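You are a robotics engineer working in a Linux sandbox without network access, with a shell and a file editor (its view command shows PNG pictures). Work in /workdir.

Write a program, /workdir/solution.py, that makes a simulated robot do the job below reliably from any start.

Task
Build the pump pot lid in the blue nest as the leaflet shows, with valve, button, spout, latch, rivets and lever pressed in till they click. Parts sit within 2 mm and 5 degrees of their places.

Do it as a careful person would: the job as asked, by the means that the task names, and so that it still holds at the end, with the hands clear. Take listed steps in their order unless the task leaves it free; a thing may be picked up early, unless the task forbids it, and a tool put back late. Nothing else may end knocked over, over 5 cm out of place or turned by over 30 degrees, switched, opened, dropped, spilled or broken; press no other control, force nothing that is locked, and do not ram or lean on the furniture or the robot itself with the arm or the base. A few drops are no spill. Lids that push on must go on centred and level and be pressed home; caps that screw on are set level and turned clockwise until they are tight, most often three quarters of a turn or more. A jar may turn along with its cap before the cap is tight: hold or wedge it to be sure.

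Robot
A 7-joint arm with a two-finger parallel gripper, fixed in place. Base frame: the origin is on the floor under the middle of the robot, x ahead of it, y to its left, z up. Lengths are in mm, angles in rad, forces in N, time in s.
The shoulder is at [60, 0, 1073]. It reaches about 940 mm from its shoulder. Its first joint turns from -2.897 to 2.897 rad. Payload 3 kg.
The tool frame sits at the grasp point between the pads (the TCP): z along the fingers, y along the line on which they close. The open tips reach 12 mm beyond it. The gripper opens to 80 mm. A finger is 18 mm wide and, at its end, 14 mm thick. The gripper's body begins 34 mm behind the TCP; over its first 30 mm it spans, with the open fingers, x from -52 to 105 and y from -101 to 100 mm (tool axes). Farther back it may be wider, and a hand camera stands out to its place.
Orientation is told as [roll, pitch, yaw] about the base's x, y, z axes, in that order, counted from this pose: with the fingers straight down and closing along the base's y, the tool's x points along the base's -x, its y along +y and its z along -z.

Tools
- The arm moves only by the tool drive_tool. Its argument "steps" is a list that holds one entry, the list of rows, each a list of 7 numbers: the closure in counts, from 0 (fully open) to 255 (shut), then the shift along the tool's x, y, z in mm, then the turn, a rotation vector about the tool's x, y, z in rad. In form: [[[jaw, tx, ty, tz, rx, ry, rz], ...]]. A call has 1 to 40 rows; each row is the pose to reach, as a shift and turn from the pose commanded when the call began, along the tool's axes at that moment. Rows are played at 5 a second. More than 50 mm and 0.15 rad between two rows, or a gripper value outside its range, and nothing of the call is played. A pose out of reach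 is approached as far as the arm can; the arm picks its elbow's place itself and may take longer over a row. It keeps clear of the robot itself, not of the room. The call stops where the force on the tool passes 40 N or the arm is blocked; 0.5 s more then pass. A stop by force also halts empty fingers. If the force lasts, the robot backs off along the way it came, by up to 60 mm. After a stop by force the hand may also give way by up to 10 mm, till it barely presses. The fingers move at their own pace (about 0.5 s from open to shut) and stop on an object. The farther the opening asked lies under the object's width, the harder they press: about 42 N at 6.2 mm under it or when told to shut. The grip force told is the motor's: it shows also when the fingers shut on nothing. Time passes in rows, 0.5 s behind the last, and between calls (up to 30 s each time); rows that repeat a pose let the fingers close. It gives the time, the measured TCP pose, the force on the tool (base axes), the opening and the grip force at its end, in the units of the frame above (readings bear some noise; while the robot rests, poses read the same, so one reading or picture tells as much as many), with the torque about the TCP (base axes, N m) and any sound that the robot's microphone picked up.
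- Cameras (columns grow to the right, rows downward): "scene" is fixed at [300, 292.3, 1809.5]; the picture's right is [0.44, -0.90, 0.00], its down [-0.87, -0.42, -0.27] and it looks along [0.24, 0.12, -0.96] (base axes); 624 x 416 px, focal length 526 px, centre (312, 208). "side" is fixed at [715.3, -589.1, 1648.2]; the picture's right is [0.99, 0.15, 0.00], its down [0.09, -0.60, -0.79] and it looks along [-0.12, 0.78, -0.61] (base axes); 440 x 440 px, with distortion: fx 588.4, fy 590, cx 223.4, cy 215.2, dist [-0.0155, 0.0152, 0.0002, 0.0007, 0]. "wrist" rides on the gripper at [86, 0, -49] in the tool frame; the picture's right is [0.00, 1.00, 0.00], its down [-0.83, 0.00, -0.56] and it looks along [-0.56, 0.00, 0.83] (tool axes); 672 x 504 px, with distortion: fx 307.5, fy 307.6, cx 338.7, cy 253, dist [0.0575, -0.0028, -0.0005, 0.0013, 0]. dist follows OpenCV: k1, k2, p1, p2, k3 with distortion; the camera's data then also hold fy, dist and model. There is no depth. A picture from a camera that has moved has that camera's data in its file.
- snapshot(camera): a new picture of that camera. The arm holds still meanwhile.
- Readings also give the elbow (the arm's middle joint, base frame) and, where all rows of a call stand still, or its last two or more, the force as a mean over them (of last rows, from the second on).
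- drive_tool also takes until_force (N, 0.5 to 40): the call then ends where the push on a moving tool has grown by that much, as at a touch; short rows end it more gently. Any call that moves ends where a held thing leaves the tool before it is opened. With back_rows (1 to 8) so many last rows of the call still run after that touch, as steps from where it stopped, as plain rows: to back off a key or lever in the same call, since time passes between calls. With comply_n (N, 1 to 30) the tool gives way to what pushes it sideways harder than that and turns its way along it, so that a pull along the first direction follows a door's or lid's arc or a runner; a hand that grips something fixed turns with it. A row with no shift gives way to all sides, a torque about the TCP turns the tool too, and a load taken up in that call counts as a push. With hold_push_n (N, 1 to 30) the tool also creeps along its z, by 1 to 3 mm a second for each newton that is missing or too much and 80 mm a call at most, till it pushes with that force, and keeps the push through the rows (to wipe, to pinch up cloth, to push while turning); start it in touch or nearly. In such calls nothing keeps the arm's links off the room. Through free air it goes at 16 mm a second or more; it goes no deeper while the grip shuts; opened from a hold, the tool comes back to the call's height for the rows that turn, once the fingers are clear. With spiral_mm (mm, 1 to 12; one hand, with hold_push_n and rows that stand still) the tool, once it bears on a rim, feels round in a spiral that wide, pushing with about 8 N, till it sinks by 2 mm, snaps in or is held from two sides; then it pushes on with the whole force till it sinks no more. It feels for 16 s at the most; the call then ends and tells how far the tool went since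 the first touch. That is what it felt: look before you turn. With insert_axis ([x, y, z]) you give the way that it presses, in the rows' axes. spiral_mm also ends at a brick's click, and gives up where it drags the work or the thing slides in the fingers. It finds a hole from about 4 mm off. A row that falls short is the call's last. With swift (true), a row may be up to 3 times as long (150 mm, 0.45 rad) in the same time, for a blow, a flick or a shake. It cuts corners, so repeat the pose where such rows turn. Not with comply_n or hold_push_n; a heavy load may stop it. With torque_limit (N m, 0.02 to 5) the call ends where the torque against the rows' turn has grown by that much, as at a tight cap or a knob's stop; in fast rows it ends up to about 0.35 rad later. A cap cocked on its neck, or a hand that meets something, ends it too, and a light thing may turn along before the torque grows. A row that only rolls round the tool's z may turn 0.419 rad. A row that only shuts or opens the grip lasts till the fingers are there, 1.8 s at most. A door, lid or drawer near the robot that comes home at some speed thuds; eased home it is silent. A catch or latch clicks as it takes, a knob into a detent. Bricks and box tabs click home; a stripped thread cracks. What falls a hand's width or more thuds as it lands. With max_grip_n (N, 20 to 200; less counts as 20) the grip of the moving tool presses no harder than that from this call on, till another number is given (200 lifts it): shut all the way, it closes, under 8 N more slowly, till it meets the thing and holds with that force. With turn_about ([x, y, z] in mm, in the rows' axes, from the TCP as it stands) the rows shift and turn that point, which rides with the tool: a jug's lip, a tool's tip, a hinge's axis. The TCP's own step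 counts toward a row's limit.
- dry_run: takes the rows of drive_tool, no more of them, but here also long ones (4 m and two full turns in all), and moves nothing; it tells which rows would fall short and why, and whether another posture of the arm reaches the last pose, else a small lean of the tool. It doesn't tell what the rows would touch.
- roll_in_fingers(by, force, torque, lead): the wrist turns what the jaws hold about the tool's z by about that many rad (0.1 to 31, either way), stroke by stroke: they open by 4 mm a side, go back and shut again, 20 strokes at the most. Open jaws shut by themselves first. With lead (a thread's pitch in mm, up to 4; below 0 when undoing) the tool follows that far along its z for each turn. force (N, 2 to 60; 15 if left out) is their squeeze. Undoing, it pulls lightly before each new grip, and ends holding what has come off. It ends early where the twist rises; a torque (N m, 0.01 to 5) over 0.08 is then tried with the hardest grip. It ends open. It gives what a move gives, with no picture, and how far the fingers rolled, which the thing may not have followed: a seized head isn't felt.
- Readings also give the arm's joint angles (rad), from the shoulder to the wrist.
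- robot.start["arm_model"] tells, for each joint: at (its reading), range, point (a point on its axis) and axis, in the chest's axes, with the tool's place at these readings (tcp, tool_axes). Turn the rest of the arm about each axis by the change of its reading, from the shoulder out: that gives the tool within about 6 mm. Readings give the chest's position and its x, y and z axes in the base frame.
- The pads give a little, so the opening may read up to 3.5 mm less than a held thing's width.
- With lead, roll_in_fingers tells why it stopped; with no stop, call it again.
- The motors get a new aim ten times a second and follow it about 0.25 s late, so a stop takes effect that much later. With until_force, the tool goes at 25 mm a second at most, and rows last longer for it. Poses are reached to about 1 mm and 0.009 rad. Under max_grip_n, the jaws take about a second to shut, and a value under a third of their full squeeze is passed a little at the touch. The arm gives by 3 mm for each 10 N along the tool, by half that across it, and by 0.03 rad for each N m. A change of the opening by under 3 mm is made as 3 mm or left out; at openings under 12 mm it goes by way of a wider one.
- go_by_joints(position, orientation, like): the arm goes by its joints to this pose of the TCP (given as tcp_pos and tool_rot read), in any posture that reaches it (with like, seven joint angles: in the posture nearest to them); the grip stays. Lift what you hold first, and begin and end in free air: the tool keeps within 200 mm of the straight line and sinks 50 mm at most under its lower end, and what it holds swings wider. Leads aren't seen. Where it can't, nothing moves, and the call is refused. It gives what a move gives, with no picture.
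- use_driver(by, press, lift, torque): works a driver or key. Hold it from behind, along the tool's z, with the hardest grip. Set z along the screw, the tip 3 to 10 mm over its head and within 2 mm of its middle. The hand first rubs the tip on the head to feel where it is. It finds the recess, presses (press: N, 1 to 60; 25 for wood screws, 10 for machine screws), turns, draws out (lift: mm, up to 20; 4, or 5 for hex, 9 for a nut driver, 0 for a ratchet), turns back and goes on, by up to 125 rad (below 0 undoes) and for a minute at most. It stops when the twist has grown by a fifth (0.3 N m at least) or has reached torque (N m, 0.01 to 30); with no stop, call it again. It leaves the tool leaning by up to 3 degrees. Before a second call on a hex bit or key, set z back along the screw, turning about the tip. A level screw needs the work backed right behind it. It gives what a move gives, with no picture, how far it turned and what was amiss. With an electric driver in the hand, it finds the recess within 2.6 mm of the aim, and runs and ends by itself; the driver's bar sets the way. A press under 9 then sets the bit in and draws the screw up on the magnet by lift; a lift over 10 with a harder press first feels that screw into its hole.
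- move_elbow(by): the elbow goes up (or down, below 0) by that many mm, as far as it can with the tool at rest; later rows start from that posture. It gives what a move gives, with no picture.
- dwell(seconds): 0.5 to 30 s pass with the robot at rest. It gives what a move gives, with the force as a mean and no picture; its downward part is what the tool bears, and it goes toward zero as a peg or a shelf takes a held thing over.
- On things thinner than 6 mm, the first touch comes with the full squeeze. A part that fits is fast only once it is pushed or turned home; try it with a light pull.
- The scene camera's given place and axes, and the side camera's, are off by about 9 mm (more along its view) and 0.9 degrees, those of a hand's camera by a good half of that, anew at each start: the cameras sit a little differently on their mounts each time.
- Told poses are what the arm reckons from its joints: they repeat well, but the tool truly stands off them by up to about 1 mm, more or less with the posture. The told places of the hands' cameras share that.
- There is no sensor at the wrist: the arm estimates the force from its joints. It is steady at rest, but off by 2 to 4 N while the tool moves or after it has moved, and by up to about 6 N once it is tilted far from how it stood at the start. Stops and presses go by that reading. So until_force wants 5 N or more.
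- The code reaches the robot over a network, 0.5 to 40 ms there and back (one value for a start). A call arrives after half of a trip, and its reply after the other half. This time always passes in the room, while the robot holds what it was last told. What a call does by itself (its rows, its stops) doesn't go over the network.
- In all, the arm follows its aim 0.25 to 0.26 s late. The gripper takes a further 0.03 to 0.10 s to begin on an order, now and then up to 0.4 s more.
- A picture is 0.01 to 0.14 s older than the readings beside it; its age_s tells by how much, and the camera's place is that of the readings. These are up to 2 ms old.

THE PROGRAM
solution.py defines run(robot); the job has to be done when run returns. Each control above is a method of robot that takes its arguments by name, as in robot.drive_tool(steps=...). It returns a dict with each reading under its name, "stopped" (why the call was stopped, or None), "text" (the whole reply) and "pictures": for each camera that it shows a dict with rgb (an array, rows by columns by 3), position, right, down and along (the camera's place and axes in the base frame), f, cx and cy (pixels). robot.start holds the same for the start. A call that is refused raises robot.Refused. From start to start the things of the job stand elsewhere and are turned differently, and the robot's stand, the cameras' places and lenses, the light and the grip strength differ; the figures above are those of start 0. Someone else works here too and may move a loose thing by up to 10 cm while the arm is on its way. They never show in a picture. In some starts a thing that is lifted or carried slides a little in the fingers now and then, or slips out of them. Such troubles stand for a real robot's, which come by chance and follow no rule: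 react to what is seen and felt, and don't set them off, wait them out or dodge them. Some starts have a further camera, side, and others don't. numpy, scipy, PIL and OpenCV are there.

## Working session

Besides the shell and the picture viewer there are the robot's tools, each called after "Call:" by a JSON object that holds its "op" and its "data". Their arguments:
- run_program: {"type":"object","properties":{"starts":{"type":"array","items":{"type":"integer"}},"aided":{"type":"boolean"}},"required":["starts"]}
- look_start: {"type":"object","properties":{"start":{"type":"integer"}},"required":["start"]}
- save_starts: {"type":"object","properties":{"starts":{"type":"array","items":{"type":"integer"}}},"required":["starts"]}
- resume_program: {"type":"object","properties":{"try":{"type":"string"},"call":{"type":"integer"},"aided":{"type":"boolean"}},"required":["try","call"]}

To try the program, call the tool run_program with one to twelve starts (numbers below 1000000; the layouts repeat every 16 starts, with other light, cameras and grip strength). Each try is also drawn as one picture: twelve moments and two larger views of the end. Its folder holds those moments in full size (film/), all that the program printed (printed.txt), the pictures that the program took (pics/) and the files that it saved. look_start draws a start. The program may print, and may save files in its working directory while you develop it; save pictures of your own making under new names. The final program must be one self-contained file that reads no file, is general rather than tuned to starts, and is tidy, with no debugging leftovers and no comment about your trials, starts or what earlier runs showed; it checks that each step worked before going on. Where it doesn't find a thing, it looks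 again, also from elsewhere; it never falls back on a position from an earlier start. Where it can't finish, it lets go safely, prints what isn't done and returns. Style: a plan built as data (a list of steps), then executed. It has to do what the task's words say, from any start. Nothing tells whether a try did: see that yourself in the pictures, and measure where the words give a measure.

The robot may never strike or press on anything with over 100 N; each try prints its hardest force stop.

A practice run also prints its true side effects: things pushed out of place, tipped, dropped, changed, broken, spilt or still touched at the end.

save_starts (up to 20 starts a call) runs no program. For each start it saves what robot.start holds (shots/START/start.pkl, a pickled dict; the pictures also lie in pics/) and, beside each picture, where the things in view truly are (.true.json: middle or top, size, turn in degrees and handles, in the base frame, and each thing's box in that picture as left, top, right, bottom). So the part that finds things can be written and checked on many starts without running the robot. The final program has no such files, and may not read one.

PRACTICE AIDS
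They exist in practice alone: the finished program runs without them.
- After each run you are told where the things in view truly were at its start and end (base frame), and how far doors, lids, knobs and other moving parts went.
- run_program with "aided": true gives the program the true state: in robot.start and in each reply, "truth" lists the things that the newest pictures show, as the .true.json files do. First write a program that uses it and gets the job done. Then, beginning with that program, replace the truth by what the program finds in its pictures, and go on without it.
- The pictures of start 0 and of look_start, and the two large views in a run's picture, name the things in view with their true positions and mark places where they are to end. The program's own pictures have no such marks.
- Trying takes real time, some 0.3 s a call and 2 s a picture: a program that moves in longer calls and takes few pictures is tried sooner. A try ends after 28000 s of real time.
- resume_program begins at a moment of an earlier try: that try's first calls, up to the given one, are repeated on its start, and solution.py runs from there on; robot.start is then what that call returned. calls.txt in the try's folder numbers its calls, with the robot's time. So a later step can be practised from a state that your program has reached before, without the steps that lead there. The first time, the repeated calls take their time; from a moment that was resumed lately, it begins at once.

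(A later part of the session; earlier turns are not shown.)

```bash
cd /workdir/dev; cat p85_worker.py
```

```text
# ---------------------------------------------------------------------------
# Handling a part
# ---------------------------------------------------------------------------

HOVER = 50.0
TOUCH = 8.0
SOFT_GRIP, FIRM_GRIP = 20, 200
SLIDES = (-3.0, -1.5, 1.5, 3.0, 4.5, 6.0, 8.0)
TIPS = [turn(axis * angle) for axis, angle in ((X, 0.05), (X, -0.05), (Y, 0.06), (Y, -0.06))]
PECKS = (0 * X, 0 * X, X, -X, Y, -Y, 2 * X, -2 * X)


class Handler(Scout):
    """Takes a part, carries it and sets it down. held is the load's pose in the tool's frame."""

    def take(self, thing, move):
        arm, part = self.arm, thing.part
        self.travel(move.source @ move.tool, HOVER, move.hold.opening)
        view, others = self.snap(), self.bench.solids(thing)
        if len(view.visible(part.shape, move.source, view.in_the_way(others, thing.middle, part.radius))) > 20:
            seen = fit([view], part, move.source, (0.3, 0.3, 0.2, 0.003, 0.003, 0.01), others, (3, 2))
            score = edge_match([view], part, seen, others)
            say(" hover", view.number, score, difference(seen, move.source)[:3])  #dbg
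            keep(view, "hover", [(part, seen)])  #dbg
            if score < 0.35:
                self.bench.mirages.append(Thing(part, move.source))
                raise Trouble(f"the {part.name} isn't where it was")
            move.source = seen
        grip = move.source @ move.tool
        if not (arm.move(raised(grip, 8), until_force=TOUCH + 2) and arm.move(grip, step=2.5, until_force=TOUCH)):
            if arm.at[2, 3] > grip[2, 3] + 1.5:
                self.bench.mishaps.append(grip)
                raise Trouble(f"the fingers met something at the {part.name}")
        arm.set_jaws(0, max_grip_n=SOFT_GRIP if part in (SPRING, BELLOWS) else FIRM_GRIP)
        say(" grip", arm.opening, move.hold.width, difference(arm.at, grip)[:3])  #dbg
        if not max(0.8, move.hold.width - 4.5) < arm.opening < move.hold.width + 1.5:
            arm.set_jaws(move.hold.opening)
            self.bench.mishaps.append(grip)
            raise Trouble(f"the fingers didn't get the {part.name}")
        self.bench.parts.remove(thing)
        self.load, self.width, arm.emptied = thing, arm.opening, False
        self.held = shift(apply(inverse(arm.at), grip[:3, 3]) * (1, 0, 1)) @ inverse(move.tool)
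        arm.rise(30, until_force=20)

    def holding(self):
        return not self.arm.emptied and self.arm.opening > max(0.5 * self.width, self.width - 6)

    def let_go(self, where, opening):
        """Opens the fingers and lifts them clear; the load is then expected at this pose."""
        self.load.pose = where
        self.bench.parts.append(self.load)
        self.load = None
        self.arm.set_jaws(opening)
        self.arm.rise(35, until_force=20)

    def see_load(self, view, move):
        """Measures how the load sits in the fingers, where it may have tipped, or slid downward at any time.

        A slide along the line of sight doesn't show, nor does the tipping of a peg that is seen end on.
        """
        part, guess = self.load.part, view.tool @ self.held
        if not self.holding():
            raise Trouble(f"the {part.name} slipped out")
        sight = unit(apply(guess, part.middle) - view.eye)
        ways = [-Z] + [way for way in [-guess[:3, :3] @ move.source[2, :3]] if way[2] > -0.9]
        ways = [way for way in ways + [unit(sum(ways))] * (len(ways) - 1) if abs(way @ sight) < 0.8]
        end_on = abs(guess[:3, 2] @ sight) > 0.9
        spread = (0.4, 0.3, 0.4, 0.03, 0.02, 0.01) if not end_on else (0.4, 0.3, 0.4, 0.008, 0.008, 0.01)
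        tipped = [view.tool @ tip @ self.held for tip in TIPS if not end_on]
        slid = [shift(way * length) @ guess for way in ways for length in SLIDES]
        seen, score = best_fit([view], part, [guess, *tipped, *slid], spread, pivot=view.tool)
        if score < 0.6:
            guesses = [seen, *(shift(way * length) @ where for way in ways for length in SLIDES for where in tipped)]
            seen, score = best_fit([view], part, guesses, spread, pivot=view.tool)
        say(" load", view.number, score, difference(seen, guess)[:3], rotvec(inverse(view.tool) @ seen @ inverse(self.held)), "err", self.err(part, seen))  #dbg
        if score > 0.35:
            self.held = inverse(view.tool) @ seen
        elif move.berth.base is not None:
            keep(view, "aim", [(part, seen)])  #dbg
            raise Trouble(f"the {part.name} sits askew in the fingers")

    def aim(self, move):
        """The load's goal, measured from here."""
        view, base, part = self.snap(), move.berth.base, self.load.part
        self.see_load(view, move)
        load = view.tool @ self.held
        if base is None:
            keep(view, "aim", [(part, load)])  #dbg
            return move.target
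        others = [*self.bench.solids(base), (part.shape, load)]
        seen = fit([view], base.part, base.pose, (0.4, 0.4, 0.2, 0.002, 0.002, 0.004), others, (3, 2, 2))
        say(" base", edge_match([view], base.part, seen, others), difference(seen, base.pose))  #dbg
        keep(view, "aim", [(part, load), (base.part, seen)])  #dbg
        return seen @ inverse(base.pose) @ move.target

    def lower(self, move):
        """Lowers the load into its berth and gives its pose there."""
        arm, berth, target = self.arm, move.berth, move.target

        def tool_at(height):
            return raised(target, height) @ inverse(self.held)

        def is_in():
            height = (arm.at @ self.held)[2, 3] - target[2, 3]
            return berth.base is None or height < max(move.short + 2.5, min(berth.entry - 3, 6))

        for peck in PECKS[:None if berth.tips else 2]:
            for _ in range(3):
                self.travel(tool_at(move.short), berth.entry + 16 - move.short)
                target = self.aim(move)
                if norm(difference(tool_at(berth.entry + 16), arm.aim) * (1, 1, 0, 60, 60, 60)) < 3:
                    break
            target = shift(arm.at[:3, :3] @ peck * (1, 1, 0)) @ target
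            if arm.move(tool_at(berth.entry + 8), until_force=TOUCH):
                tip = -Z * self.load.part.peg
                onward = shift((apply(target, tip) - apply(arm.at @ self.held, tip)) * (1, 1, 0))
                if arm.move(onward @ tool_at(berth.entry + 3), step=2.5, until_force=TOUCH):
                    say(" near", onward[:2, 3], (apply(arm.at @ self.held, tip) - apply(target, tip))[:2])  #dbg
                    arm.move(onward @ tool_at(move.short - 1.5 * (move.short == 0)), step=2.5, until_force=TOUCH)
            say(" down", difference(arm.at, tool_at(0))[:3], arm.force, LOG[-1][-1])  #dbg
            if not self.holding():
                raise Trouble(f"the {self.load.part.name} slipped out")
            if not is_in() and not berth.tips:
                arm.feel_in(4)
                say(" FEEL", difference(arm.at, tool_at(0))[:3], arm.force, [l[-40:] for l in LOG[-1][-1]])  #dbg
            if is_in():
                return target
            arm.move(tool_at(berth.entry + 16), until_force=20)
        self.bench.mishaps.append(tool_at(move.short))
        raise Trouble(f"the {self.load.part.name} doesn't go in")

    def put_back(self, move):
        """Sets the load down where it came from; if it has fallen, it is expected under the hand."""
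        where, part, rack = move.source, self.load.part, self.bench.rack
        if self.holding():
            with contextlib.suppress(Trouble):
                if self.bench.in_rack(self.load):
                    self.lower(dataclasses.replace(move, berth=Berth(where, rack, part.peg - part.proud), target=where, short=0))
                else:
                    self.travel(where @ inverse(self.held), part.peg + 15)
            self.arm.move(raised(where, 0.5) @ inverse(self.held), step=3.0, until_force=TOUCH)
        if not self.holding():
            below = apply(self.arm.at @ self.held, part.middle)
            where = level(*below[:2], self.bench.height(below)) @ part.rests[0]
        self.let_go(where, move.hold.opening)

    def carry(self, thing, move, forces=()):
        """Takes the thing to the move's berth and presses it in with these forces; True if it got there."""
        say(" move", thing.part.name, move.cost, "w", move.hold.width, "lean", *[round(math.degrees(math.acos(min(1, -(w @ move.tool)[2, 2]))) * np.sign((w @ move.tool)[2, 0])) for w in (move.source, move.target)], "short", move.short, move.berth.base.part.name.upper() if move.berth.base else "ASIDE")  #dbg
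        try:
            self.take(thing, move)
            target = self.lower(move)
        except Trouble as trouble:
            print(f"Trying again, as {trouble}.")
            say("TROUBLE", trouble)  #dbg
            if self.load is not None:
                self.put_back(move)
            return False
        if forces and move.short < 1.5 and self.arm.at[2, 2] < -0.95:
            self.arm.press(forces)
            say(" pressed", (self.arm.at @ self.held)[2, 3] - target[2, 3])  #dbg
        self.let_go(target, move.hold.opening)
        return True

    def push(self, thing, forces):
        """Presses on the thing's top with the fingertips: shut, or on the cover open to the width of its collar."""
        arm, opening = self.arm, 52 if thing.part is COVER else 0
        top = apply(thing.pose, thing.part.crown) + Z * TIP
        terrain = Terrain(self.bench, [other for other in self.bench.things if other is not thing])
        tools = [tool_pose(top, yaw) for yaw in bearing(top - arm.model.shoulder) + np.arange(-1.5, 3.0, 0.1)]
        tool = max(tools, key=lambda tool: min(terrain.clearance(terrain.easy, tool, finger_points(opening))[0], 4)
                   + min(terrain.clearance(terrain.wide, tool, HAND_BODY)[0], 10) - 0.1 * abs(arm.model.split(tool)[1] - arm.yaw))
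        self.travel(tool, 22, opening)
        if arm.move(raised(tool, 12), until_force=TOUCH):
            arm.move(raised(tool, -1.5), step=2.5, until_force=TOUCH)
        say(" touch", thing.part.name, arm.at[2, 3] - top[2], arm.force, LOG[-1][-1])  #dbg
        arm.press(forces)
        say(" pushed", arm.at[2, 3] - top[2], arm.force)  #dbg
        arm.move(raised(tool, 30))


# ---------------------------------------------------------------------------
# Building
# ---------------------------------------------------------------------------

FIRM, LIGHT = (12, 19, 25, 30, 33, 36), (12, 16)
TRIES = 12


class Builder(Handler):
    def __init__(self, robot):
        super().__init__(robot)
        self.clicked = []

    def spare_clicks(self):
        """How many more parts were heard to click in, and not to pop out, than have been built in."""
        return self.arm.clicks - self.arm.pops - len(self.clicked)

    def sockets(self, thing):
        """The free holes of the rack in which this thing could stand, unless it stands in one."""
        bench, part = self.bench, thing.part
        berths = [Berth(bench.rack.pose @ socket, bench.rack, part.peg - part.proud, 7.0)
                  for socket in part.sockets if bench.rack and not bench.in_rack(thing)]
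        return [berth for berth in berths
                if all(other is thing or other.distance(berth.pose[None, :3, 3])[0] > 8 for other in bench.parts)]

    def next_move(self, thing, seats):
        """What to move next, and how: the thing toward a seat or the rack, or first a neighbour that hinders the hand."""
        bench = self.bench
        near = sorted((other for other in bench.parts if other is not thing and thing.gap_to(other) < HAND_ROOM
                       and not bench.in_rack(other)), key=thing.gap_to)
        for limit, (count, mover) in itertools.product((HARD, 3 * HARD), enumerate([thing, *near])):
            move = Planner(bench, self.arm, thing, without=near[:count]).best_move(seats, self.sockets(thing), limit)
            if move and mover is not thing:
                self.locate(mover)
                move = Planner(bench, self.arm, mover).move_aside(limit=limit, shunned=[thing])
            if move:
                return mover, move
        raise Trouble(f"there is no way to take the {thing.part.name}")

    def is_ready(self, thing, steps):
        """Whether the thing is out of the way and will be easy to build in when its turn comes."""
        bench, seats, to_come = self.bench, {JIG: self.bench.jig.pose}, []
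        if thing.part.sockets and bench.rack:
            return bench.in_rack(thing)
        if thing.gap_to(bench.jig) < 8:
            return False
        for step in steps:
            seats[step.part] = seats[step.base] @ step.seat
            if step.part is thing.part:
                break
            to_come.append(Thing(step.part, seats[step.part]))
        return bench.from_nest(thing) > NEST_ROOM or bool(Planner(bench, self.arm, thing, to_come).move_between(
            thing.pose, [Berth(seats[thing.part], slack=10)], EASY))

    def stage(self, thing, steps):
        """Brings the thing to the rack or to a bare place, as far as there is a way."""
        for _ in range(TRIES):
            self.locate(thing)
            if self.is_ready(thing, steps):
                return
            self.carry(*self.next_move(thing, []))

    def prepare(self, steps):
        """Stands the pegs in the rack and clears the nest, while there is still room for the hand to lean."""
        bench = self.bench
        for part, count in collections.Counter(step.part for step in steps).items():
            for _ in range(count - sum(thing.part is part for thing in bench.parts)):
                with contextlib.suppress(Trouble):
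                    bench.parts.append(self.search(part, bench.jig.middle))
        for _ in range(2):
            for thing in sorted(bench.parts, key=lambda thing: (-thing.part.radius, bench.from_nest(thing))):
                with contextlib.suppress(Trouble):
                    if not self.is_ready(thing, steps):
                        self.stage(thing, steps)
        self.dump("prepared")  #dbg

    def settle_lid(self):
        """Presses the lid back down in the nest; a push on the spout's bracket can tip it."""
        for thing in self.clicked:
            if thing.part is BUTTON:
                self.push(thing, LIGHT)

    def misfit(self, thing, seat):
        """Looks at the thing in its seat. Gives how far it is beside and above it, and how well it matches there."""
        bench, part, base = self.bench, thing.part, seat.base
        views = [self.look(thing.middle, 140 + part.radius, lean) for lean in (0.0, 0.6)]
        others = bench.solids(base)
        under = fit(views, base.part, base.pose, (0.4, 0.4, 0.2, 0.002, 0.002, 0.004), others, (3, 2, 2))
        goal = under @ inverse(base.pose) @ seat.pose
        guesses = [raised(goal, height) for height in (0, 2.5, 5, 8)]
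        seen, score = best_fit(views, part, guesses, (1, 1, 1, 0.02, 0.02, 0.03), bench.solids(thing))
        off = difference(seen, goal)
        say(" SEATED", part.name, views[0].number, score, "base", edge_match(views, base.part, under, others), off[:3], "tilt", math.degrees(tilt(seen)), "yaw", off[5] * 57.3, "err", self.err(part, seen))  #dbg
        for view in views: keep(view, "seated", [(part, seen), (base.part, under)])  #dbg
        thing.pose = seen @ inverse(goal) @ seat.pose
        return norm(off[:2]) + part.radius * tilt(seen) / 3, off[2], score

    def finish(self, thing, seat, step):
        """Pushes the thing home if it needs that; True if it then sits as it should."""
        if step.clicks:
            if self.spare_clicks() < 1 and step.part is not SPOUT:
                self.push(thing, FIRM)
            if self.spare_clicks() < 1:
                return False
            with contextlib.suppress(Trouble):
                if self.misfit(thing, seat)[2] < 0.3:
                    self.measure(thing)
            return norm(difference(thing.pose, seat.pose)[:3]) < 9
        beside, above, score = self.misfit(thing, seat)
        if thing.part is COVER and (above > 1.8 or beside > 2.2):
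            self.push(thing, LIGHT)
            beside, above, score = self.misfit(thing, seat)
        return score > 0.4 and beside < 2.6 and above < 2.2

    def advance(self, thing, seat, step):
        """Makes the next move toward the thing's seat, or clears that of a stray part; True once it sits there."""
        for other in [other for other in self.bench.parts if other is not thing]:
            if other.gap_to(Thing(thing.part, seat.pose)) < 1.5:
                self.locate(other)
                self.carry(*self.next_move(other, []))
                return False
        self.locate(thing)
        mover, move = self.next_move(thing, [seat])
        if move.berth is not seat:
            self.carry(mover, move)
            return False
        if self.carry(thing, move, FIRM if step.clicks else ()) and self.finish(thing, seat, step):
            return True
        if step.part in (LATCH, SPOUT):
            self.settle_lid()
        return False

    def build(self, step):
        bench = self.bench
        base = next(thing for thing in bench.fixtures if thing.part is step.base)
        seat = Berth(base.pose @ step.seat, base, step.entry, step.slack, step.tips)
        if all(thing.part is not step.part for thing in bench.parts):
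            bench.parts.append(self.search(step.part, bench.jig.middle))
        thing = min((thing for thing in bench.parts if thing.part is step.part), key=bench.from_nest)
        setbacks = 0
        for _ in range(TRIES):
            try:
                if self.advance(thing, seat, step):
                    break
            except Trouble as trouble:
                say("SETBACK", trouble)  #dbg
                setbacks += 1
                if setbacks > 2:
                    raise
        else:
            raise Trouble(f"the {step.part.name} won't go in")
        thing.pose = level(*thing.pose[:2, 3], seat.pose[2, 3], bearing((seat if step.part.round else thing).pose[:3, 0]))
        bench.parts.remove(thing)
        bench.fixtures.append(thing)
        self.clicked += [thing] * step.clicks

    def secure(self):
        """Presses the clicked parts in again, the latest first, if one of them was heard to come loose."""
        for thing in self.clicked[::-1] * 2:
            if self.spare_clicks() < 0 and thing.part not in (SPOUT, VALVE):
                self.push(thing, FIRM)
        if self.spare_clicks() < 0:
            raise Trouble("a part has come loose again")

    def withdraw(self):
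        """Sets down what the fingers hold and takes the hand well clear."""
        if self.load is not None:
            self.arm.move(raised(self.arm.aim, self.bench.top - self.arm.at[2, 3]), step=5.0, until_force=TOUCH)
            self.let_go(self.arm.at @ self.held, self.arm.opening + 2 * JAW_GAP)
        self.arm.rise(max(0.0, BENCH_HEIGHT + 260 - self.arm.at[2, 3]), until_force=20)
```

```bash
cd /workdir/dev; cat p70_plan.py p90_main.py
```

```text
# ---------------------------------------------------------------------------
# Choosing how to hold a part and where to set it down
# ---------------------------------------------------------------------------

JAW_GAP = 3.2
HAND_ROOM = 125
TOPPLE = 0.364
EASY, HARD = 2.0, 5.0
PAD_SPOTS = np.array([(x, 0.0, z) for x in np.arange(-9, 9.1, 1.5) for z in np.arange(-4, 17.1, 1.0)])


def patch(a, b, c=None):
    """Points on the line from a to b, or on the rectangle that c adds to it."""
    points = line_points(a, b, 6 if c is not None else 12)
    return points if c is None else np.vstack([points + step for step in line_points(a, c, 5) - a])


def across(diameter, z0, z1, surcharge=0.0, gap=JAW_GAP):
    return Y, diameter, patch((0, 0, z0), (0, 0, z1)), surcharge, gap


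def end_to_end(z0, z1, half):
    z = (z0 + z1) / 2
    return Z, z1 - z0, patch((-half, -half, z), (half, -half, z), (-half, half, z)), 0.8


def wall(degrees):
    out = polar(1, math.radians(degrees))
    return out, 3.0, patch(50.3 * out + 44 * Z, 50.3 * out + 57 * Z), 0.0, 5.5


# For each part: the closing direction, the width, where the pads may bear (halfway between them), a surcharge,
# and the gap that the open fingers leave on either side if it isn't the usual one.
GRIPS = {
    HOUSING: [wall(0), wall(120), wall(240)],
    VALVE: [across(18, 1, 11), across(9, -9.5, -4, 1.0), end_to_end(-10, 12.7, 2.5)],
    SPRING: [across(33, 16, 31)],
    BELLOWS: [across(56, 26, 39)],
    BUTTON: [across(50, 4, 18), end_to_end(-7, 21.7, 6)],
    COVER: [(polar(1, angle), 58.8, patch(14 * Z, 28 * Z), 0.0) for angle in np.arange(8) * math.pi / 8],
    RIVET: [across(13, 0.5, 8.2), across(6, -12.5, -8, 1.2, 2.25), end_to_end(-14.1, 10.1, 1.5),
            *((unit(Y + skew * Z), 15.3, patch((0, 0, 3), (0, 0, 5.5)), HARD) for skew in (-1.2, -0.8, -0.45, 0.45, 0.8, 1.2))],
    LEVER: [(Y, 29.7, patch((0, -7.35, 1.5), (0, -7.35, 10)), 0.0), (X, 15, patch((0, 0, 1), (0, 0, 12)), 0.3),
            (Z, 9.4, patch((-3, -21, 5.5), (3, -21, 5.5), (-3, -12, 5.5)), 0.8), end_to_end(-9, 13.9, 2.5),
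            *((way, 30, patch(1.5 * Z - 7.5 * way, 10 * Z - 7.5 * way), 0.4) for way in unit([(0.16, 1, 0), (-0.16, 1, 0)]))],
    LATCH: [(X, 24, patch((0, -0.5, 2.5), (0, 9, 2.5), (0, -0.5, 11)), 0.0),
            (Y, 13.7, patch((-8, 4.4, 2.5), (8, 4.4, 2.5), (-8, 4.4, 10.5)), 0.2),
            (X, 19.8, patch((0, -2, -24), (0, -2, -12), (0, 2, -24)), 0.8),
            (Z, 40, patch((-8, 0, -6.8), (8, 0, -6.8), (-8, 2.5, -6.8)), 0.9)],
    SPOUT: [(X, 22, patch((0, -1, 1), (0, 16, 1), (0, -1, 11)), 0.0),
            (Y, 33, patch((-5, 7.5, 1), (5, 7.5, 1), (-5, 7.5, 11)), 0.1),
            *((Z, 12, patch((5.5 * side, 1, 6), (5.5 * side, 15, 6), (10.5 * side, 1, 6)), 0.7) for side in (-1, 1)),
            *((Z, 12, patch((5 * side, -4.5, 6), (7.5 * side, -3.5, 6), (4 * side, -7, 6)), 1.0) for side in (-1, 1))],
}


class Hold:
    """One direction of the fingers on a part, with the spots of the pads that may bear on it."""

    def __init__(self, closing, approach, width, bearing_points, surcharge, gap=JAW_GAP):
        centre = bearing_points.mean(0)
        self.tool = pose(np.array([np.cross(closing, approach), closing, approach]).T, centre)
        self.width, self.opening = width, width + 2 * gap
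        on_pad = apply(inverse(self.tool), bearing_points)[None] + PAD_SPOTS[:, None]
        cover = (ramp(np.abs(on_pad[..., 0]), 9.0, 6.0) * ramp(np.abs(on_pad[..., 2] - 3.0), 8.8, 6.0)).mean(1)
        enough = cover > 0.003
        self.spots, cover = PAD_SPOTS[enough], cover[enough]
        self.costs = (surcharge + 2.0 * (1 - cover) ** 2 + 0.002 * ((self.spots - 3 * Z) ** 2).sum(1)
                      + (cover < 0.33) * (HARD - 1 + 1.5 * np.log(0.33 / cover)))
        self.least = self.costs.min(initial=np.inf)


@functools.cache
def holds_of(part):
    holds = []
    for closing, *details in GRIPS[part]:
        first = X if closing[2] else -Z
        for angle in np.radians(np.arange(0, 360, 5)):
            holds += [Hold(side * closing, apply(turn(closing * angle), first), *details) for side in (-1, 1)]
    return holds


def alike(part, where):
    """The poses that look the same as this one; a round part that lies gets its y level."""
    if not part.round:
        return [where]
    if abs(where[2, 2]) > 0.8:
        return [where @ turn(Z * angle) for angle in angles(18)]
    return [where @ turn(Z * bearing(-where[2, :2]))]


class Terrain:
    """Heights of everything on the bench, at 1 mm, widened by margins for the fingers and for the hand."""

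    def __init__(self, bench, things):
        self.to_map = shift(-WORK_AREA[0][0], -WORK_AREA[1][0]) @ inverse(bench.jig.pose)
        heights = cv2.resize(bench.foreign, None, fx=CELL, fy=CELL)
        for thing in things:
            x, y, z = apply(self.to_map @ thing.pose, thing.part.crust).T
            cells = tuple(np.clip(np.rint(along), 0, size - 1).astype(int) for along, size in zip((y, x), heights.shape))
            np.maximum.at(heights, cells, z.astype(np.float32))
        self.tight, self.easy, self.wide = (cv2.dilate(heights, disc(margin * CELL)) for margin in (1, 3, 7))

    def clearance(self, heights, tool, points, spots=np.zeros((1, 3))):
        """How high the tool's points stay over the heights, with the tool set back by each of the spots."""
        frame = self.to_map @ tool
        x, y, z = (np.float32(along)[None] - np.float32(back)[:, None]
                   for along, back in zip(apply(frame, points).T, frame[:3, :3] @ spots.T))
        return (z - cv2.remap(heights, x, y, cv2.INTER_NEAREST, borderMode=cv2.BORDER_REPLICATE)).min(1).astype(float)

    def hand_clearance(self, tool, opening):
        return min(self.clearance(self.wide, tool, points)[0] for points in (HAND_BODY, finger_points(opening)))


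@dataclasses.dataclass(eq=False)
class Berth:
    """A place for a part, on a fixture or on the bare bench; entry, slack and tips are as for a step of the plan."""
    pose: np.ndarray
    base: Thing = None
    entry: float = 0.0
    slack: float = 0.0
    tips: bool = False


@dataclasses.dataclass
class Move:
    cost: float
    hold: Hold
    tool: np.ndarray
    source: np.ndarray
    berth: Berth
    target: np.ndarray
    short: float


class Planner:
    """Plans the next move of one thing."""

    def __init__(self, bench, arm, thing, to_come=(), without=()):
        self.bench, self.arm, self.thing, self.part = bench, arm, thing, thing.part
        self.others = [other for other in (*bench.things, *to_come) if other not in (thing, *without)]
        self.terrain = Terrain(bench, self.others)
        self.memory = {}

    def end_costs(self, hold, where, slack):
        """For each spot of the hold, what it costs to have the part in the fingers there, and how short it stays."""
        key = (hold, where.tobytes(), slack)
        if key not in self.memory:
            self.memory[key] = self._end_costs(hold, where @ hold.tool, slack)
        return self.memory[key]

    def _end_costs(self, hold, tool, slack):
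        terrain, never = self.terrain, (np.full(len(hold.spots), np.inf), np.zeros(len(hold.spots)))
        fingers = np.vstack([finger_points(hold.opening), finger_points(hold.width)])
        tips = terrain.clearance(terrain.tight, tool, fingers, hold.spots)
        usual = hold.spots[np.argmin(hold.costs + 20 * (tips + slack < 0.0) + (tips + slack < 1.0))]
        hand = (terrain.clearance(terrain.wide, tool, HAND_BODY, usual[None]) - (hold.spots - usual) @ tool[2, :3])
        short = np.clip(np.maximum(1.8 - tips, 8.0 - hand), 0.0, slack)
        tips, hand = tips + short, hand + short
        free = (tips >= 0.0) & (hand >= 4.0)
        if not free.any():
            return never
        tool = tool @ shift(-usual)
        margin, joints, wrist = self.arm.model.posture(tool)
        if margin < 0.1 or terrain.clearance(terrain.wide, np.eye(4), (wrist[:, None] + circle_points(45, -58)).reshape(-1, 3))[0] < 10:
            return never
        margin = min(margin, self.arm.model.solve(raised(tool, 120), joints).margin + 0.05)
        roomy = terrain.clearance(terrain.easy, tool, fingers, hold.spots) + short >= 0.5
        failures = sum(norm(tool[:3, 3] - other[:3, 3]) < 15 and tool[:3, 2] @ other[:3, 2] > 0.97
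                       and abs(tool[:3, 1] @ other[:3, 1]) > 0.94 for other in self.bench.mishaps)
        costs = (0.8 * failures + 0.06 * short + 0.5 * ~roomy + 0.4 * ramp(tips, 1.8, 1.0) + 1.0 * (tips < 1.0) + 0.5 * ramp(hand, 12.0, 4.0)
                 + 1.5 * ramp(margin, 0.5, 0.1) ** 2 + 0.03 * abs(self.arm.model.split(tool)[1] - self.arm.yaw))
        return np.where(free & (margin >= 0.1), costs, np.inf), short

    def has_room(self, hold, spot, where):
        """Whether the open fingers can come down on the part, and shut on it, without meeting it elsewhere."""
        tool = hold.tool @ shift(-hold.spots[spot])
        points = apply(inverse(tool), self.part.skin)
        if points[:, 2].min() < -30 or finger_shape(hold.width).distance(points).min() < -0.8:
            return False
        passing = (points - np.array([0, 5, 10, 16, 24])[:, None, None] * (where @ tool)[2, :3]).reshape(-1, 3)
        passing = passing[np.abs(passing[:, 1]) > hold.opening / 2 - 1.2]
        return (finger_shape(hold.opening).distance(passing) > 1.0).all()

    def move_between(self, source, berths, limit=HARD):
        """The best single move from the source pose to one of the berths that costs less than the limit, or None."""
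        sources = [(None, where) for where in alike(self.part, source)]
        targets = [(berth, where) for berth in berths for where in alike(self.part, berth.pose)]
        options = []
        for hold in (hold for hold in holds_of(self.part) if hold.least < limit):
            ends = [[(berth, where) for berth, where in poses
                     if where[2, :3] @ hold.tool[:3, 2] < -0.42 and abs(where[2, :3] @ hold.tool[:3, 1]) < 0.55]
                    for poses in (sources, targets)]
            if all(ends):
                leans = [min(1 + where[2, :3] @ hold.tool[:3, 2] + 2 * (where[2, :3] @ hold.tool[:3, 1]) ** 2
                             for _, where in end) for end in ends]
                options.append((3.0 * sum(leans), hold, *ends))
        best = None
        for lean_cost, hold, starts, stops in sorted(options, key=lambda option: option[0] + option[1].least):
            if lean_cost + hold.least > limit - 0.1:
                break
            taking = np.array([self.end_costs(hold, where, 0.0)[0] for _, where in starts])
            if (lean_cost + hold.costs + taking).min() >= limit:
                continue
            giving, short = np.array([self.end_costs(hold, where, berth.slack) for berth, where in stops]).swapaxes(0, 1)
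            total = lean_cost + hold.costs + taking.min(0) + giving.min(0)
            for spot in np.argsort(total)[:np.count_nonzero(total < limit)]:
                if self.has_room(hold, spot, starts[0][1]):
                    limit, start, stop = total[spot], taking[:, spot].argmin(), giving[:, spot].argmin()
                    best = Move(limit, hold, hold.tool @ shift(-hold.spots[spot]), starts[start][1], *stops[stop],
                                short[stop, spot])
                    break
        return best

    def free_places(self, shunned):
        """Bare places, away from the bench's edges, the jig and the shunned things; the handiest first."""
        bench = self.bench
        heights = cv2.resize(self.terrain.tight, bench.room.shape[::-1])
        room = np.minimum(bench.room, depth_in(heights < 2))
        from_nest = np.linalg.norm(bench.grid - bench.jig.pose[:3, 3], axis=-1)
        merit = (np.minimum(room - self.part.radius, 90) + np.minimum(bench.inland, 140) - 0.25 * np.abs(bench.distance - 560)
                 - 0.03 * np.linalg.norm(bench.grid - self.thing.middle, axis=-1) + 200)
        merit[(room < self.part.radius + 22) | (from_nest < NEST_ROOM + 10) | (bench.distance > 760)] = 0
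        for other in shunned:
            merit[np.linalg.norm(bench.grid - other.middle, axis=-1) < self.part.radius + HAND_ROOM] = 0
        return [bench.grid[cell] for cell in peaks(merit, 70 / CELL, 0, 4)]

    def move_aside(self, goals=(), onward_limit=HARD, limit=HARD, shunned=()):
        """A move to a bare place from which one of the goals, if any are given, can be reached.

        A peg that is to lie on another side is let go a little before it does, as the hand can't lean that far.
        """
        part, up = self.part, self.thing.pose[2, :3]
        best, least = None, np.inf
        rests = sorted(part.rests, key=lambda rest: -rest[2, :3] @ up)
        for place, rest in itertools.product(self.free_places(shunned), rests):
            laid, slack = rest, 1.5
            if rest is not rests[0] and part.peg:
                laid, slack = part.laid(rest @ align(unit(rest[2, :3] + TOPPLE * up), rest[2, :3])), 8.0
            for yaw in [0.0] if part.round and abs(rest[2, 2]) > 0.9 else angles(12):
                move = self.move_between(self.thing.pose, [Berth(level(*place, yaw) @ laid, slack=slack)], min(limit, least))
                onward = move and goals and self.move_between(level(*place, yaw) @ rest, goals,
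                                                              min(onward_limit, least - move.cost))
                if onward or move and not goals:
                    best, least = move, move.cost + (onward.cost if onward else 0.0)
            if best is not None:
                break
        return best

    def best_move(self, seats, sockets, limit):
        """Straight to a seat if that is easy; else by way of the rack or of a bare place. None if there is no way."""
        where, goals = self.thing.pose, seats + sockets
        cramped = min(map(self.thing.gap_to, self.others)) < 40 or norm((where[:3, 3] - self.bench.shoulder)[:2]) > 770
        return (self.move_between(where, seats, EASY) or self.move_between(where, sockets) or self.move_between(where, seats)
                or self.move_aside(goals, HARD - 0.6, limit) or self.move_between(where, goals, HARD + 0.8)
                or self.move_aside(goals, HARD + 0.3, limit) or cramped and self.move_aside(limit=limit)
                or limit > HARD and (self.move_between(where, goals, limit) or self.move_aside(goals, limit - 1, limit)) or None)


# ---------------------------------------------------------------------------
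# The plan
# ---------------------------------------------------------------------------

@dataclasses.dataclass
class Step:
    """A part, what it goes on and where; how far it goes in, and how far short of that it may be let go.

    tips tells that the seat juts out of the nest, so that pressing beside its hole would tip the lid.
    """
    part: Part
    base: Part
    seat: np.ndarray
    entry: float
    slack: float = 0.0
    clicks: bool = False
    tips: bool = False


PLAN = [
    Step(HOUSING, JIG, shift(0, 0, 12), entry=19),
    Step(VALVE, HOUSING, shift(0, 0, 28.5), entry=10, clicks=True),
    Step(SPRING, HOUSING, shift(0, 0, 18), entry=23, slack=2),
    Step(BELLOWS, HOUSING, shift(0, 0, 18), entry=33, slack=2),
    Step(BUTTON, HOUSING, shift(0, 0, 58.6), entry=7, clicks=True),
    Step(LATCH, HOUSING, shift(0, 58.3, 53.6), entry=21, slack=10, clicks=True, tips=True),
    Step(SPOUT, HOUSING, shift(0, -81, 38), entry=24.8, clicks=True, tips=True),
    Step(COVER, HOUSING, shift(0, 0, 50.8), entry=24),
    *(Step(RIVET, COVER, shift(*place, 11.6), entry=12.5, slack=5, clicks=True) for place in RIVET_PLACES),
    Step(LEVER, COVER, shift(42, 0, 11.8), entry=7.2, clicks=True),
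]


def run(robot):
    builder, to_do = Builder(robot), list(PLAN)
    try:
        builder.locate_jig()
        builder.calibrate()
        builder.survey([step.part for step in PLAN])
        builder.prepare(PLAN)
        while to_do:
            builder.build(to_do[0])
            builder.secure()
            del to_do[0]
        print("The lid is built.")
    except (Trouble, robot.Refused) as trouble:
        print(f"Stopped, as {trouble}. Not done: {', '.join(step.part.name for step in to_do)}.")
    finally:  #dbg
        builder.dump("end")  #dbg
        open("log.txt", "w").write("\n".join(" ".join(map(str, row)) for row in LOG))  #dbg
    with contextlib.suppress(robot.Refused):
        builder.withdraw()
```

```bash
cd /workdir/dev; cat p60_bench.py
```

```text
# ---------------------------------------------------------------------------
# What is known of the bench, and finding things on it
# ---------------------------------------------------------------------------

WORK_AREA = ((-560, 560), (-280, 360))
CELL = 2.5
REACH = 900
NEST_ROOM = 160
LEAFLET_FOOT = 180
SEARCH_ORDER = (COVER, HOUSING, BELLOWS, BUTTON, LATCH, LEVER, VALVE, SPRING, SPOUT, RIVET)
SURE, CLEAR, PLAIN, LIKELY = 0.68, 0.58, 0.48, 0.4
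ASKEW = (3, 3, 3, 0.15, 0.15, 0.15)
BOLD = ("red", "yellow", "green")


class Thing:
    """A part at a place, with the pictures that show it there."""

    def __init__(self, part, where, views=(), score=1.0):
        self.part, self.pose, self.views, self.score = part, where, list(views), score

    @property
    def middle(self):
        return apply(self.pose, self.part.middle)

    @property
    def skin(self):
        return apply(self.pose, self.part.skin)

    def distance(self, points):
        return self.part.shape.distance(apply(inverse(self.pose), points))

    def gap_to(self, other):
        return float(other.distance(self.skin).min())


def disc(radius):
    return cv2.getStructuringElement(cv2.MORPH_ELLIPSE, (2 * int(radius / CELL) + 1,) * 2)


def depth_in(mask):
    """How far each cell is from the nearest one outside the mask."""
    return cv2.distanceTransform(mask.astype(np.uint8), cv2.DIST_L2, 5) * CELL


def peaks(image, apart, least, count):
    image, found = image.copy(), []
    while len(found) < count and image.max() > least:
        row, column = np.unravel_index(image.argmax(), image.shape)
        found.append((row, column))
        cv2.circle(image, (int(column), int(row)), int(apart), 0.0, -1)
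    return found


@functools.cache
def ways_in_nest(part):
    """Poses in the jig's frame, but for a turn about the bore, in which the part could stay wedged in the nest."""
    heights = np.linspace(-1, 1, 40 if part.round else 600)
    ups = np.array([polar(math.sqrt(1 - z * z), 0 if part.round else 2.4 * k) + Z * z for k, z in enumerate(heights)])
    offsets = np.array(list(itertools.product(np.arange(-12, 12.1, 1.5), repeat=2)))
    centre, poses, lifts = part.crust.mean(0), [], []
    for up in ups:
        turned = align(up, Z) @ shift(-centre)
        x, y, z = apply(turned, part.skin[::5]).T
        lift = (np.where(np.hypot(x + offsets[:, :1], y + offsets[:, 1:]) > BORE + 0.6, NEST_TOP, PLATE_TOP) - z).max(1)
        poses.append(shift(*offsets[lift < lift.min() + 0.1].mean(0), lift.min()) @ turned)
        lifts.append(lift.min())
    lowest_near = np.where(ups @ ups.T > 0.976, lifts, np.inf).min(1)
    return list(itertools.compress(poses, lifts < lowest_near + 0.5))


class Bench:
    """The fixtures (jig and rack) and the parts, in the base frame.

    mirages are sights that a closer look didn't bear out; mishaps are poses of the tool at which something failed.
    """

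    def __init__(self, jig, shoulder):
        self.jig, self.rack = Thing(JIG, jig), None
        self.fixtures, self.parts = [self.jig], []
        self.mirages, self.mishaps = [], []
        self.shoulder = shoulder
        xs, ys = np.meshgrid(*(np.arange(low, high, CELL) for low, high in WORK_AREA))
        self.flat = np.stack([xs, ys, 0 * xs], -1)
        self.lay_grid()
        self.area = self.distance < REACH
        self.room, self.inland = np.zeros((2, *xs.shape), np.float32)
        self.foreign = np.clip(1.5 * (ys - LEAFLET_FOOT), 55, 300).astype(np.float32)

    def lay_grid(self):
        self.top = self.jig.pose[2, 3]
        self.grid = apply(self.jig.pose, self.flat)
        self.distance = np.linalg.norm((self.grid - self.shoulder)[..., :2], axis=-1)

    @property
    def things(self):
        return self.fixtures + self.parts

    def solids(self, *but):
        return [(thing.part.shape, thing.pose) for thing in self.things if thing not in but]

    def height(self, points):
        """The height of the bench, the jig or the rack under each point."""
        tops = [thing.part.shape.height(apply(inverse(thing.pose), points)) for thing in self.fixtures]
        return np.max([np.where(top > 0, top + thing.pose[2, 3], self.top) for top, thing in zip(tops, self.fixtures)], 0)

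    def cells(self, points):
        local = apply(inverse(self.jig.pose), points)
        return tuple(np.clip((local[..., axis] - WORK_AREA[axis][0]) / CELL, 0, size - 1).astype(int)
                     for axis, size in zip((1, 0), self.area.shape))

    def plan_of(self, views, colour, lift, others):
        """For each view, how much of this colour it shows over each cell, and how well it sees the cell."""
        surface = self.grid + Z * np.asarray(lift)[..., None]
        shares, weights = [], []
        for view in views:
            pixels = view.project(surface)
            steepness = (unit(view.eye - surface)[..., 2]).astype(np.float32)
            shares.append(view.sample(pixels, colour_share(view.rgb, colour)))
            weights.append(view.sample(pixels, view.uncovered(others)) * view.within(pixels, 2) * steepness ** 3)
        return np.array(shares), np.array(weights)

    def chart(self, views):
        """Notes where the bench is bare, where its edges are, and how high the things that are no part of the job may be."""
        shares, weights = self.plan_of(views, "bench", 0.0, self.solids())
        bare = cv2.medianBlur(((shares > 0.5) & (weights > 0.05)).any(0).astype(np.uint8), 5)
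        unseen = (weights < 0.05).all(0)
        for thing in self.things:
            spot = cv2.fillConvexPoly(0 * bare, cv2.convexHull(np.array(self.cells(thing.skin)[::-1], np.int32).T), 1)
            bare |= cv2.dilate(spot, disc(8)) | cv2.dilate(spot, disc(90)) & unseen
        _, labels = cv2.connectedComponents(cv2.morphologyEx(bare, cv2.MORPH_OPEN, disc(5)))
        row, column = self.cells(self.jig.middle)
        bare = cv2.morphologyEx((labels == labels[row, column]).astype(np.uint8), cv2.MORPH_CLOSE, disc(5))
        depth = depth_in(bare == 0)
        wide = cv2.dilate(cv2.erode(bare, disc(25), borderValue=0), disc(25))
        beyond = depth_in(depth < 70) < 80
        whole = cv2.fillConvexPoly(0 * bare, cv2.convexHull(cv2.findNonZero(wide)), 1)
        self.area = ~beyond & (whole > 0) & (self.distance < REACH)
        self.room, self.inland = (depth_in(np.pad(mask, 1))[1:-1, 1:-1] for mask in (bare, whole))
        over_bench = np.maximum.accumulate(cv2.dilate((self.room > 75).astype(np.uint8), disc(60)))
        self.foreign = np.where((bare == 0) & (over_bench > 0), np.minimum(15 + 1.6 * depth, 300), 0).astype(np.float32)

    def good_views(self, views, part, place, others, count):
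        """The views that show this place best."""
        ring = place + np.vstack([circle_points(0.5 * part.radius, 0, 6), np.zeros(3)])
        merits = [view.open_to(ring, view.in_the_way(others, place, part.radius)).mean() ** 3 * unit(view.eye - place)[2] / norm(view.eye - place)
                  for view in views]
        return [views[k] for k in np.argsort(merits)[::-1][:count] if merits[k] > 1e-4]

    def gap(self, part, where):
        """How far the part is off the nearest top; below 0 if it is sunk into one, an upright peg aside."""
        skin = apply(where, part.skin)
        gaps = np.min([skin[:, 2] - self.top, *(thing.distance(skin) for thing in self.fixtures)], 0)
        if part.peg and where[2, 2] > 0.75 and apply(where, -Z * part.peg)[2] > self.top + 3:
            gaps = np.where(part.skin[:, 2] < -part.proud, np.maximum(gaps, 0.0), gaps)
        return float(gaps.min())

    def support(self, part, where):
        """1 if the part touches a top, down to a half if it floats or is sunk in."""
        return 1 - 0.5 * ramp(abs(self.gap(part, where)), 2.0, 5.0)

    def settle(self, views, part, guess, others):
        """The guess fitted to the views: resting flat if that suits them, else leaning."""
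        def judged(where, factor):
            score = factor * agreement(views, part, where, others) * self.support(part, where)
            score *= ramp(in_sight(views, part, where, others), 0.2, 0.45)
            if score > 0.3 and apply(where, part.skin)[:, 2].min() < self.top + 3 and self.gap(part, where) > -2:
                score *= ramp(bench_around(views, part, where, others), 0.0, 0.45)
            refuted = sum(other.part is part and norm(other.middle - apply(where, part.middle)) < 15 for other in self.mirages)
            return Thing(part, where, views, score * 0.85 ** min(refuted, 2))

        flat = judged(fit(views, part, guess, (5, 5, 0.4, 0.01, 0.01, 0.2), others, (4, 3, 2)), 1.0)
        on_fixture = (self.height(apply(guess, part.skin)) > self.top + 5).any()
        doubtful = part.peg and flat.score < 0.78 and all(norm(view.eye - flat.middle) < 230 for view in views)
        if len(views) < 2 or not (on_fixture or doubtful) or flat.score < 0.25:
            return flat
        leaning = judged(fit(views, part, guess, (5, 5, 5, 0.3, 0.3, 0.3), others, (6, 4, 3, 2, 2)), 0.94)
        return max(flat, leaning, key=lambda thing: thing.score)

    def polish(self, thing):
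        """Fits the thing anew from all round its pose, as edges side by side can be mistaken for each other."""
        part, views, others = thing.part, thing.views, self.solids(thing)

        def merit(where):
            outline = outline_match(views, part, where, others) if part.paint[0][0] in BOLD else 1.0
            return edge_match(views, part, where, others) * outline ** 2 * self.support(part, where)

        if self.in_rack(thing) or part.lies_flat(thing.pose):
            guesses = [shift(offset) @ thing.pose for offset in (0 * Z, *circle_points(1.6, 0, 4))]
            thing.pose, _ = best_fit(views, part, guesses, (2, 2, 0.15, 0.003, 0.003, 0.1), others)
        else:
            guesses = [nudge(thing.pose, np.r_[Z * lift, polar(lean, yaw)])
                       for lift in (-3, 0, 3, 5) for lean in (0.12, 0.25) for yaw in angles(8)]
            thing.pose = max(thing.pose, *(fit(views, part, guess, ASKEW, others, (4, 3, 2, 2)) for guess in guesses), key=merit)

    def examine_wedged(self, views, part, guesses, others):
        """The best of these many ways in which the part could be stuck, fitted freely."""
        def best(poses, count):
            return sorted(poses, key=lambda where: -edge_match(views, part, where, others))[:count]

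        fits = [fit(views, part, guess, ASKEW, others, (5,))
                for guess in best(guesses, min(80, len(guesses) // 4))]
        return max((self.settle(views, part, where, others) for where in best(fits, 2 + len(fits) // 12)),
                   key=lambda thing: thing.score)

    def examine_nest(self, views, part, others):
        """The best way in which the part could be wedged in the nest's bore."""
        views = self.good_views(views, part, apply(self.jig.pose, Z * NEST_TOP), others, 3)
        guesses = [self.jig.pose @ turn(Z * yaw) @ way for way in ways_in_nest(part) for yaw in angles(30)]
        return self.examine_wedged(views, part, guesses, others)

    def examine(self, views, part, place, radius, others):
        """The best way in which the part could lie, stand, lean or stick in a hole of the rack near this place."""
        floor = np.r_[place[:2], self.height(place)]
        views = self.good_views(views, part, floor + Z * apply(part.rests[0], part.middle)[2], others, 3)
        sockets = [self.rack.pose @ socket for socket in part.sockets if self.rack]
        sockets = [socket for socket in sockets if norm((socket[:3, 3] - place)[:2]) < 25]
        guesses = [raised(socket, height) for socket in sockets for height in np.arange(0, part.peg - part.proud - 2, 4.5)]
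        matches = match(views[0], part, part.resting_poses(floor), radius, others, 4) if views else []
        guesses += [guess for merit, guess in matches if merit > max(0.1, 0.7 * matches[0][0])]
        found = [self.settle(views, part, guess, others) for guess in guesses]
        if sockets and len(views) > 1 and 0.15 < max(thing.score for thing in found) < SURE:
            jammed = [raised(socket, -part.proud) @ turn(polar(lean, yaw)) @ shift(0, 0, part.peg - 1.2 / lean)
                      for socket in sockets for lean in (0.2, 0.35, 0.5, 0.65) for yaw in angles(12)]
            found.append(self.examine_wedged(views, part, jammed, others))
        return max(found, key=lambda thing: thing.score, default=None)

    def likely_places(self, views, part):
        """Places over the bare bench that show the part's colour; a bold colour counts on the fixtures too."""
        colour = part.paint[0][0]
        bold = colour in BOLD
        others = self.solids(*self.fixtures) if bold else self.solids()
        lift = apply(part.rests[0], part.middle)[2] + (self.height(self.grid) - self.top if bold else 0.0)
        shares, weights = self.plan_of(views, colour, lift, others)
        amount = ((shares * weights).sum(0) / (weights.sum(0) + 0.05) * self.area).astype(np.float32)
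        size = part.radius / CELL
        blobs = cv2.GaussianBlur(amount, (0, 0), 0.5 * size) - 0.8 * cv2.GaussianBlur(amount, (0, 0), 1.2 * size)
        return [self.grid[cell] for cell in peaks(blobs * self.area, 1.2 * size, 0.012, 12)]

    def fixture_places(self, views, part):
        """Places on the jig and the rack with edges that they don't have of their own."""
        relief = self.height(self.grid) - self.top
        surface = self.grid + Z * (relief + 4)[..., None]
        busy, seen = np.zeros((2, *self.area.shape), np.float32)
        for view in views:
            mask = view.uncovered(self.solids(*self.fixtures))
            for thing in self.fixtures:
                for pixel in view.project(apply(thing.pose, thing.part.shape.contour(
                        apply(inverse(thing.pose), view.eye))[:, :3])):
                    cv2.circle(mask, (int(pixel[0]), int(pixel[1])), 4, 0.0, -1)
            pixels = view.project(surface)
            weight = view.sample(pixels, mask) * view.within(pixels) * unit(view.eye - surface)[..., 2] ** 4
            busy += weight * view.sample(pixels, edge_maps(view.tone).max(0))
            seen += weight
        near = cv2.dilate((relief > 5).astype(np.uint8), disc(4))
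        busy = cv2.GaussianBlur(busy / (seen + 0.3) * near, (0, 0), 0.35 * part.radius / CELL)
        return [self.grid[cell] for cell in peaks(busy * near, part.radius / CELL, 0.02, 24)]

    def socket_places(self, _, part):
        return [apply(self.rack.pose, socket[:3, 3]) for socket in part.sockets if self.rack]

    def in_rack(self, thing):
        places = self.socket_places(None, thing.part)
        return tilt(thing.pose) < 0.3 and any(norm(place - thing.pose[:3, 3]) < 4.5 for place in places)

    def from_nest(self, thing):
        return norm((thing.middle - self.jig.pose[:3, 3])[:2])

    def overlaps(self, thing):
        return any((other.distance(thing.skin) < -1.5).mean() > 0.05 or norm(other.middle - thing.middle) < 8
                   for other in self.parts)

    def is_gone(self, views, thing):
        """Whether the views have a good sight of the thing's place and don't show it there."""
        part, others = thing.part, self.solids(thing)
        views = [view for view in views if norm(view.eye - thing.middle) < 320
                 and len(view.visible(part.shape, thing.pose, view.in_the_way(others, thing.middle, part.radius))) > 30]
        return bool(views) and agreement(views, part, fit(views, part, thing.pose, (1, 1, 0.4, 0.01, 0.01, 0.03), others), others) < 0.25

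    def sightings(self, views, part):
        """What the views may show of this part, in the likeliest places first."""
        others, in_nest = self.solids(), False
        pale = part.paint[0][0] not in BOLD and part.radius < 40
        for places_of in (self.likely_places, self.socket_places, self.fixture_places)[:3 if pale else 1]:
            for place in places_of(views, part):
                in_nest |= norm((place - self.jig.pose[:3, 3])[:2]) < BORE and self.height(place) < self.top + NEST_TOP
                yield self.examine(views, part, place, 0.5 * part.radius + 5, others)
        if in_nest and part.radius < 30:
            yield self.examine_nest(views, part, others)

    def find(self, views, part):
        """The sights of this part that no known thing accounts for, the likeliest first."""
        found = []
        for thing in filter(None, self.sightings(views, part)):
            if thing.score > LIKELY and not self.overlaps(thing):
                found.append(thing)
                if thing.score >= SURE:
                    break
        found.sort(key=lambda thing: -thing.score)
        return [thing for k, thing in enumerate(found) if all(norm(thing.middle - other.middle) > 20 for other in found[:k])]
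```

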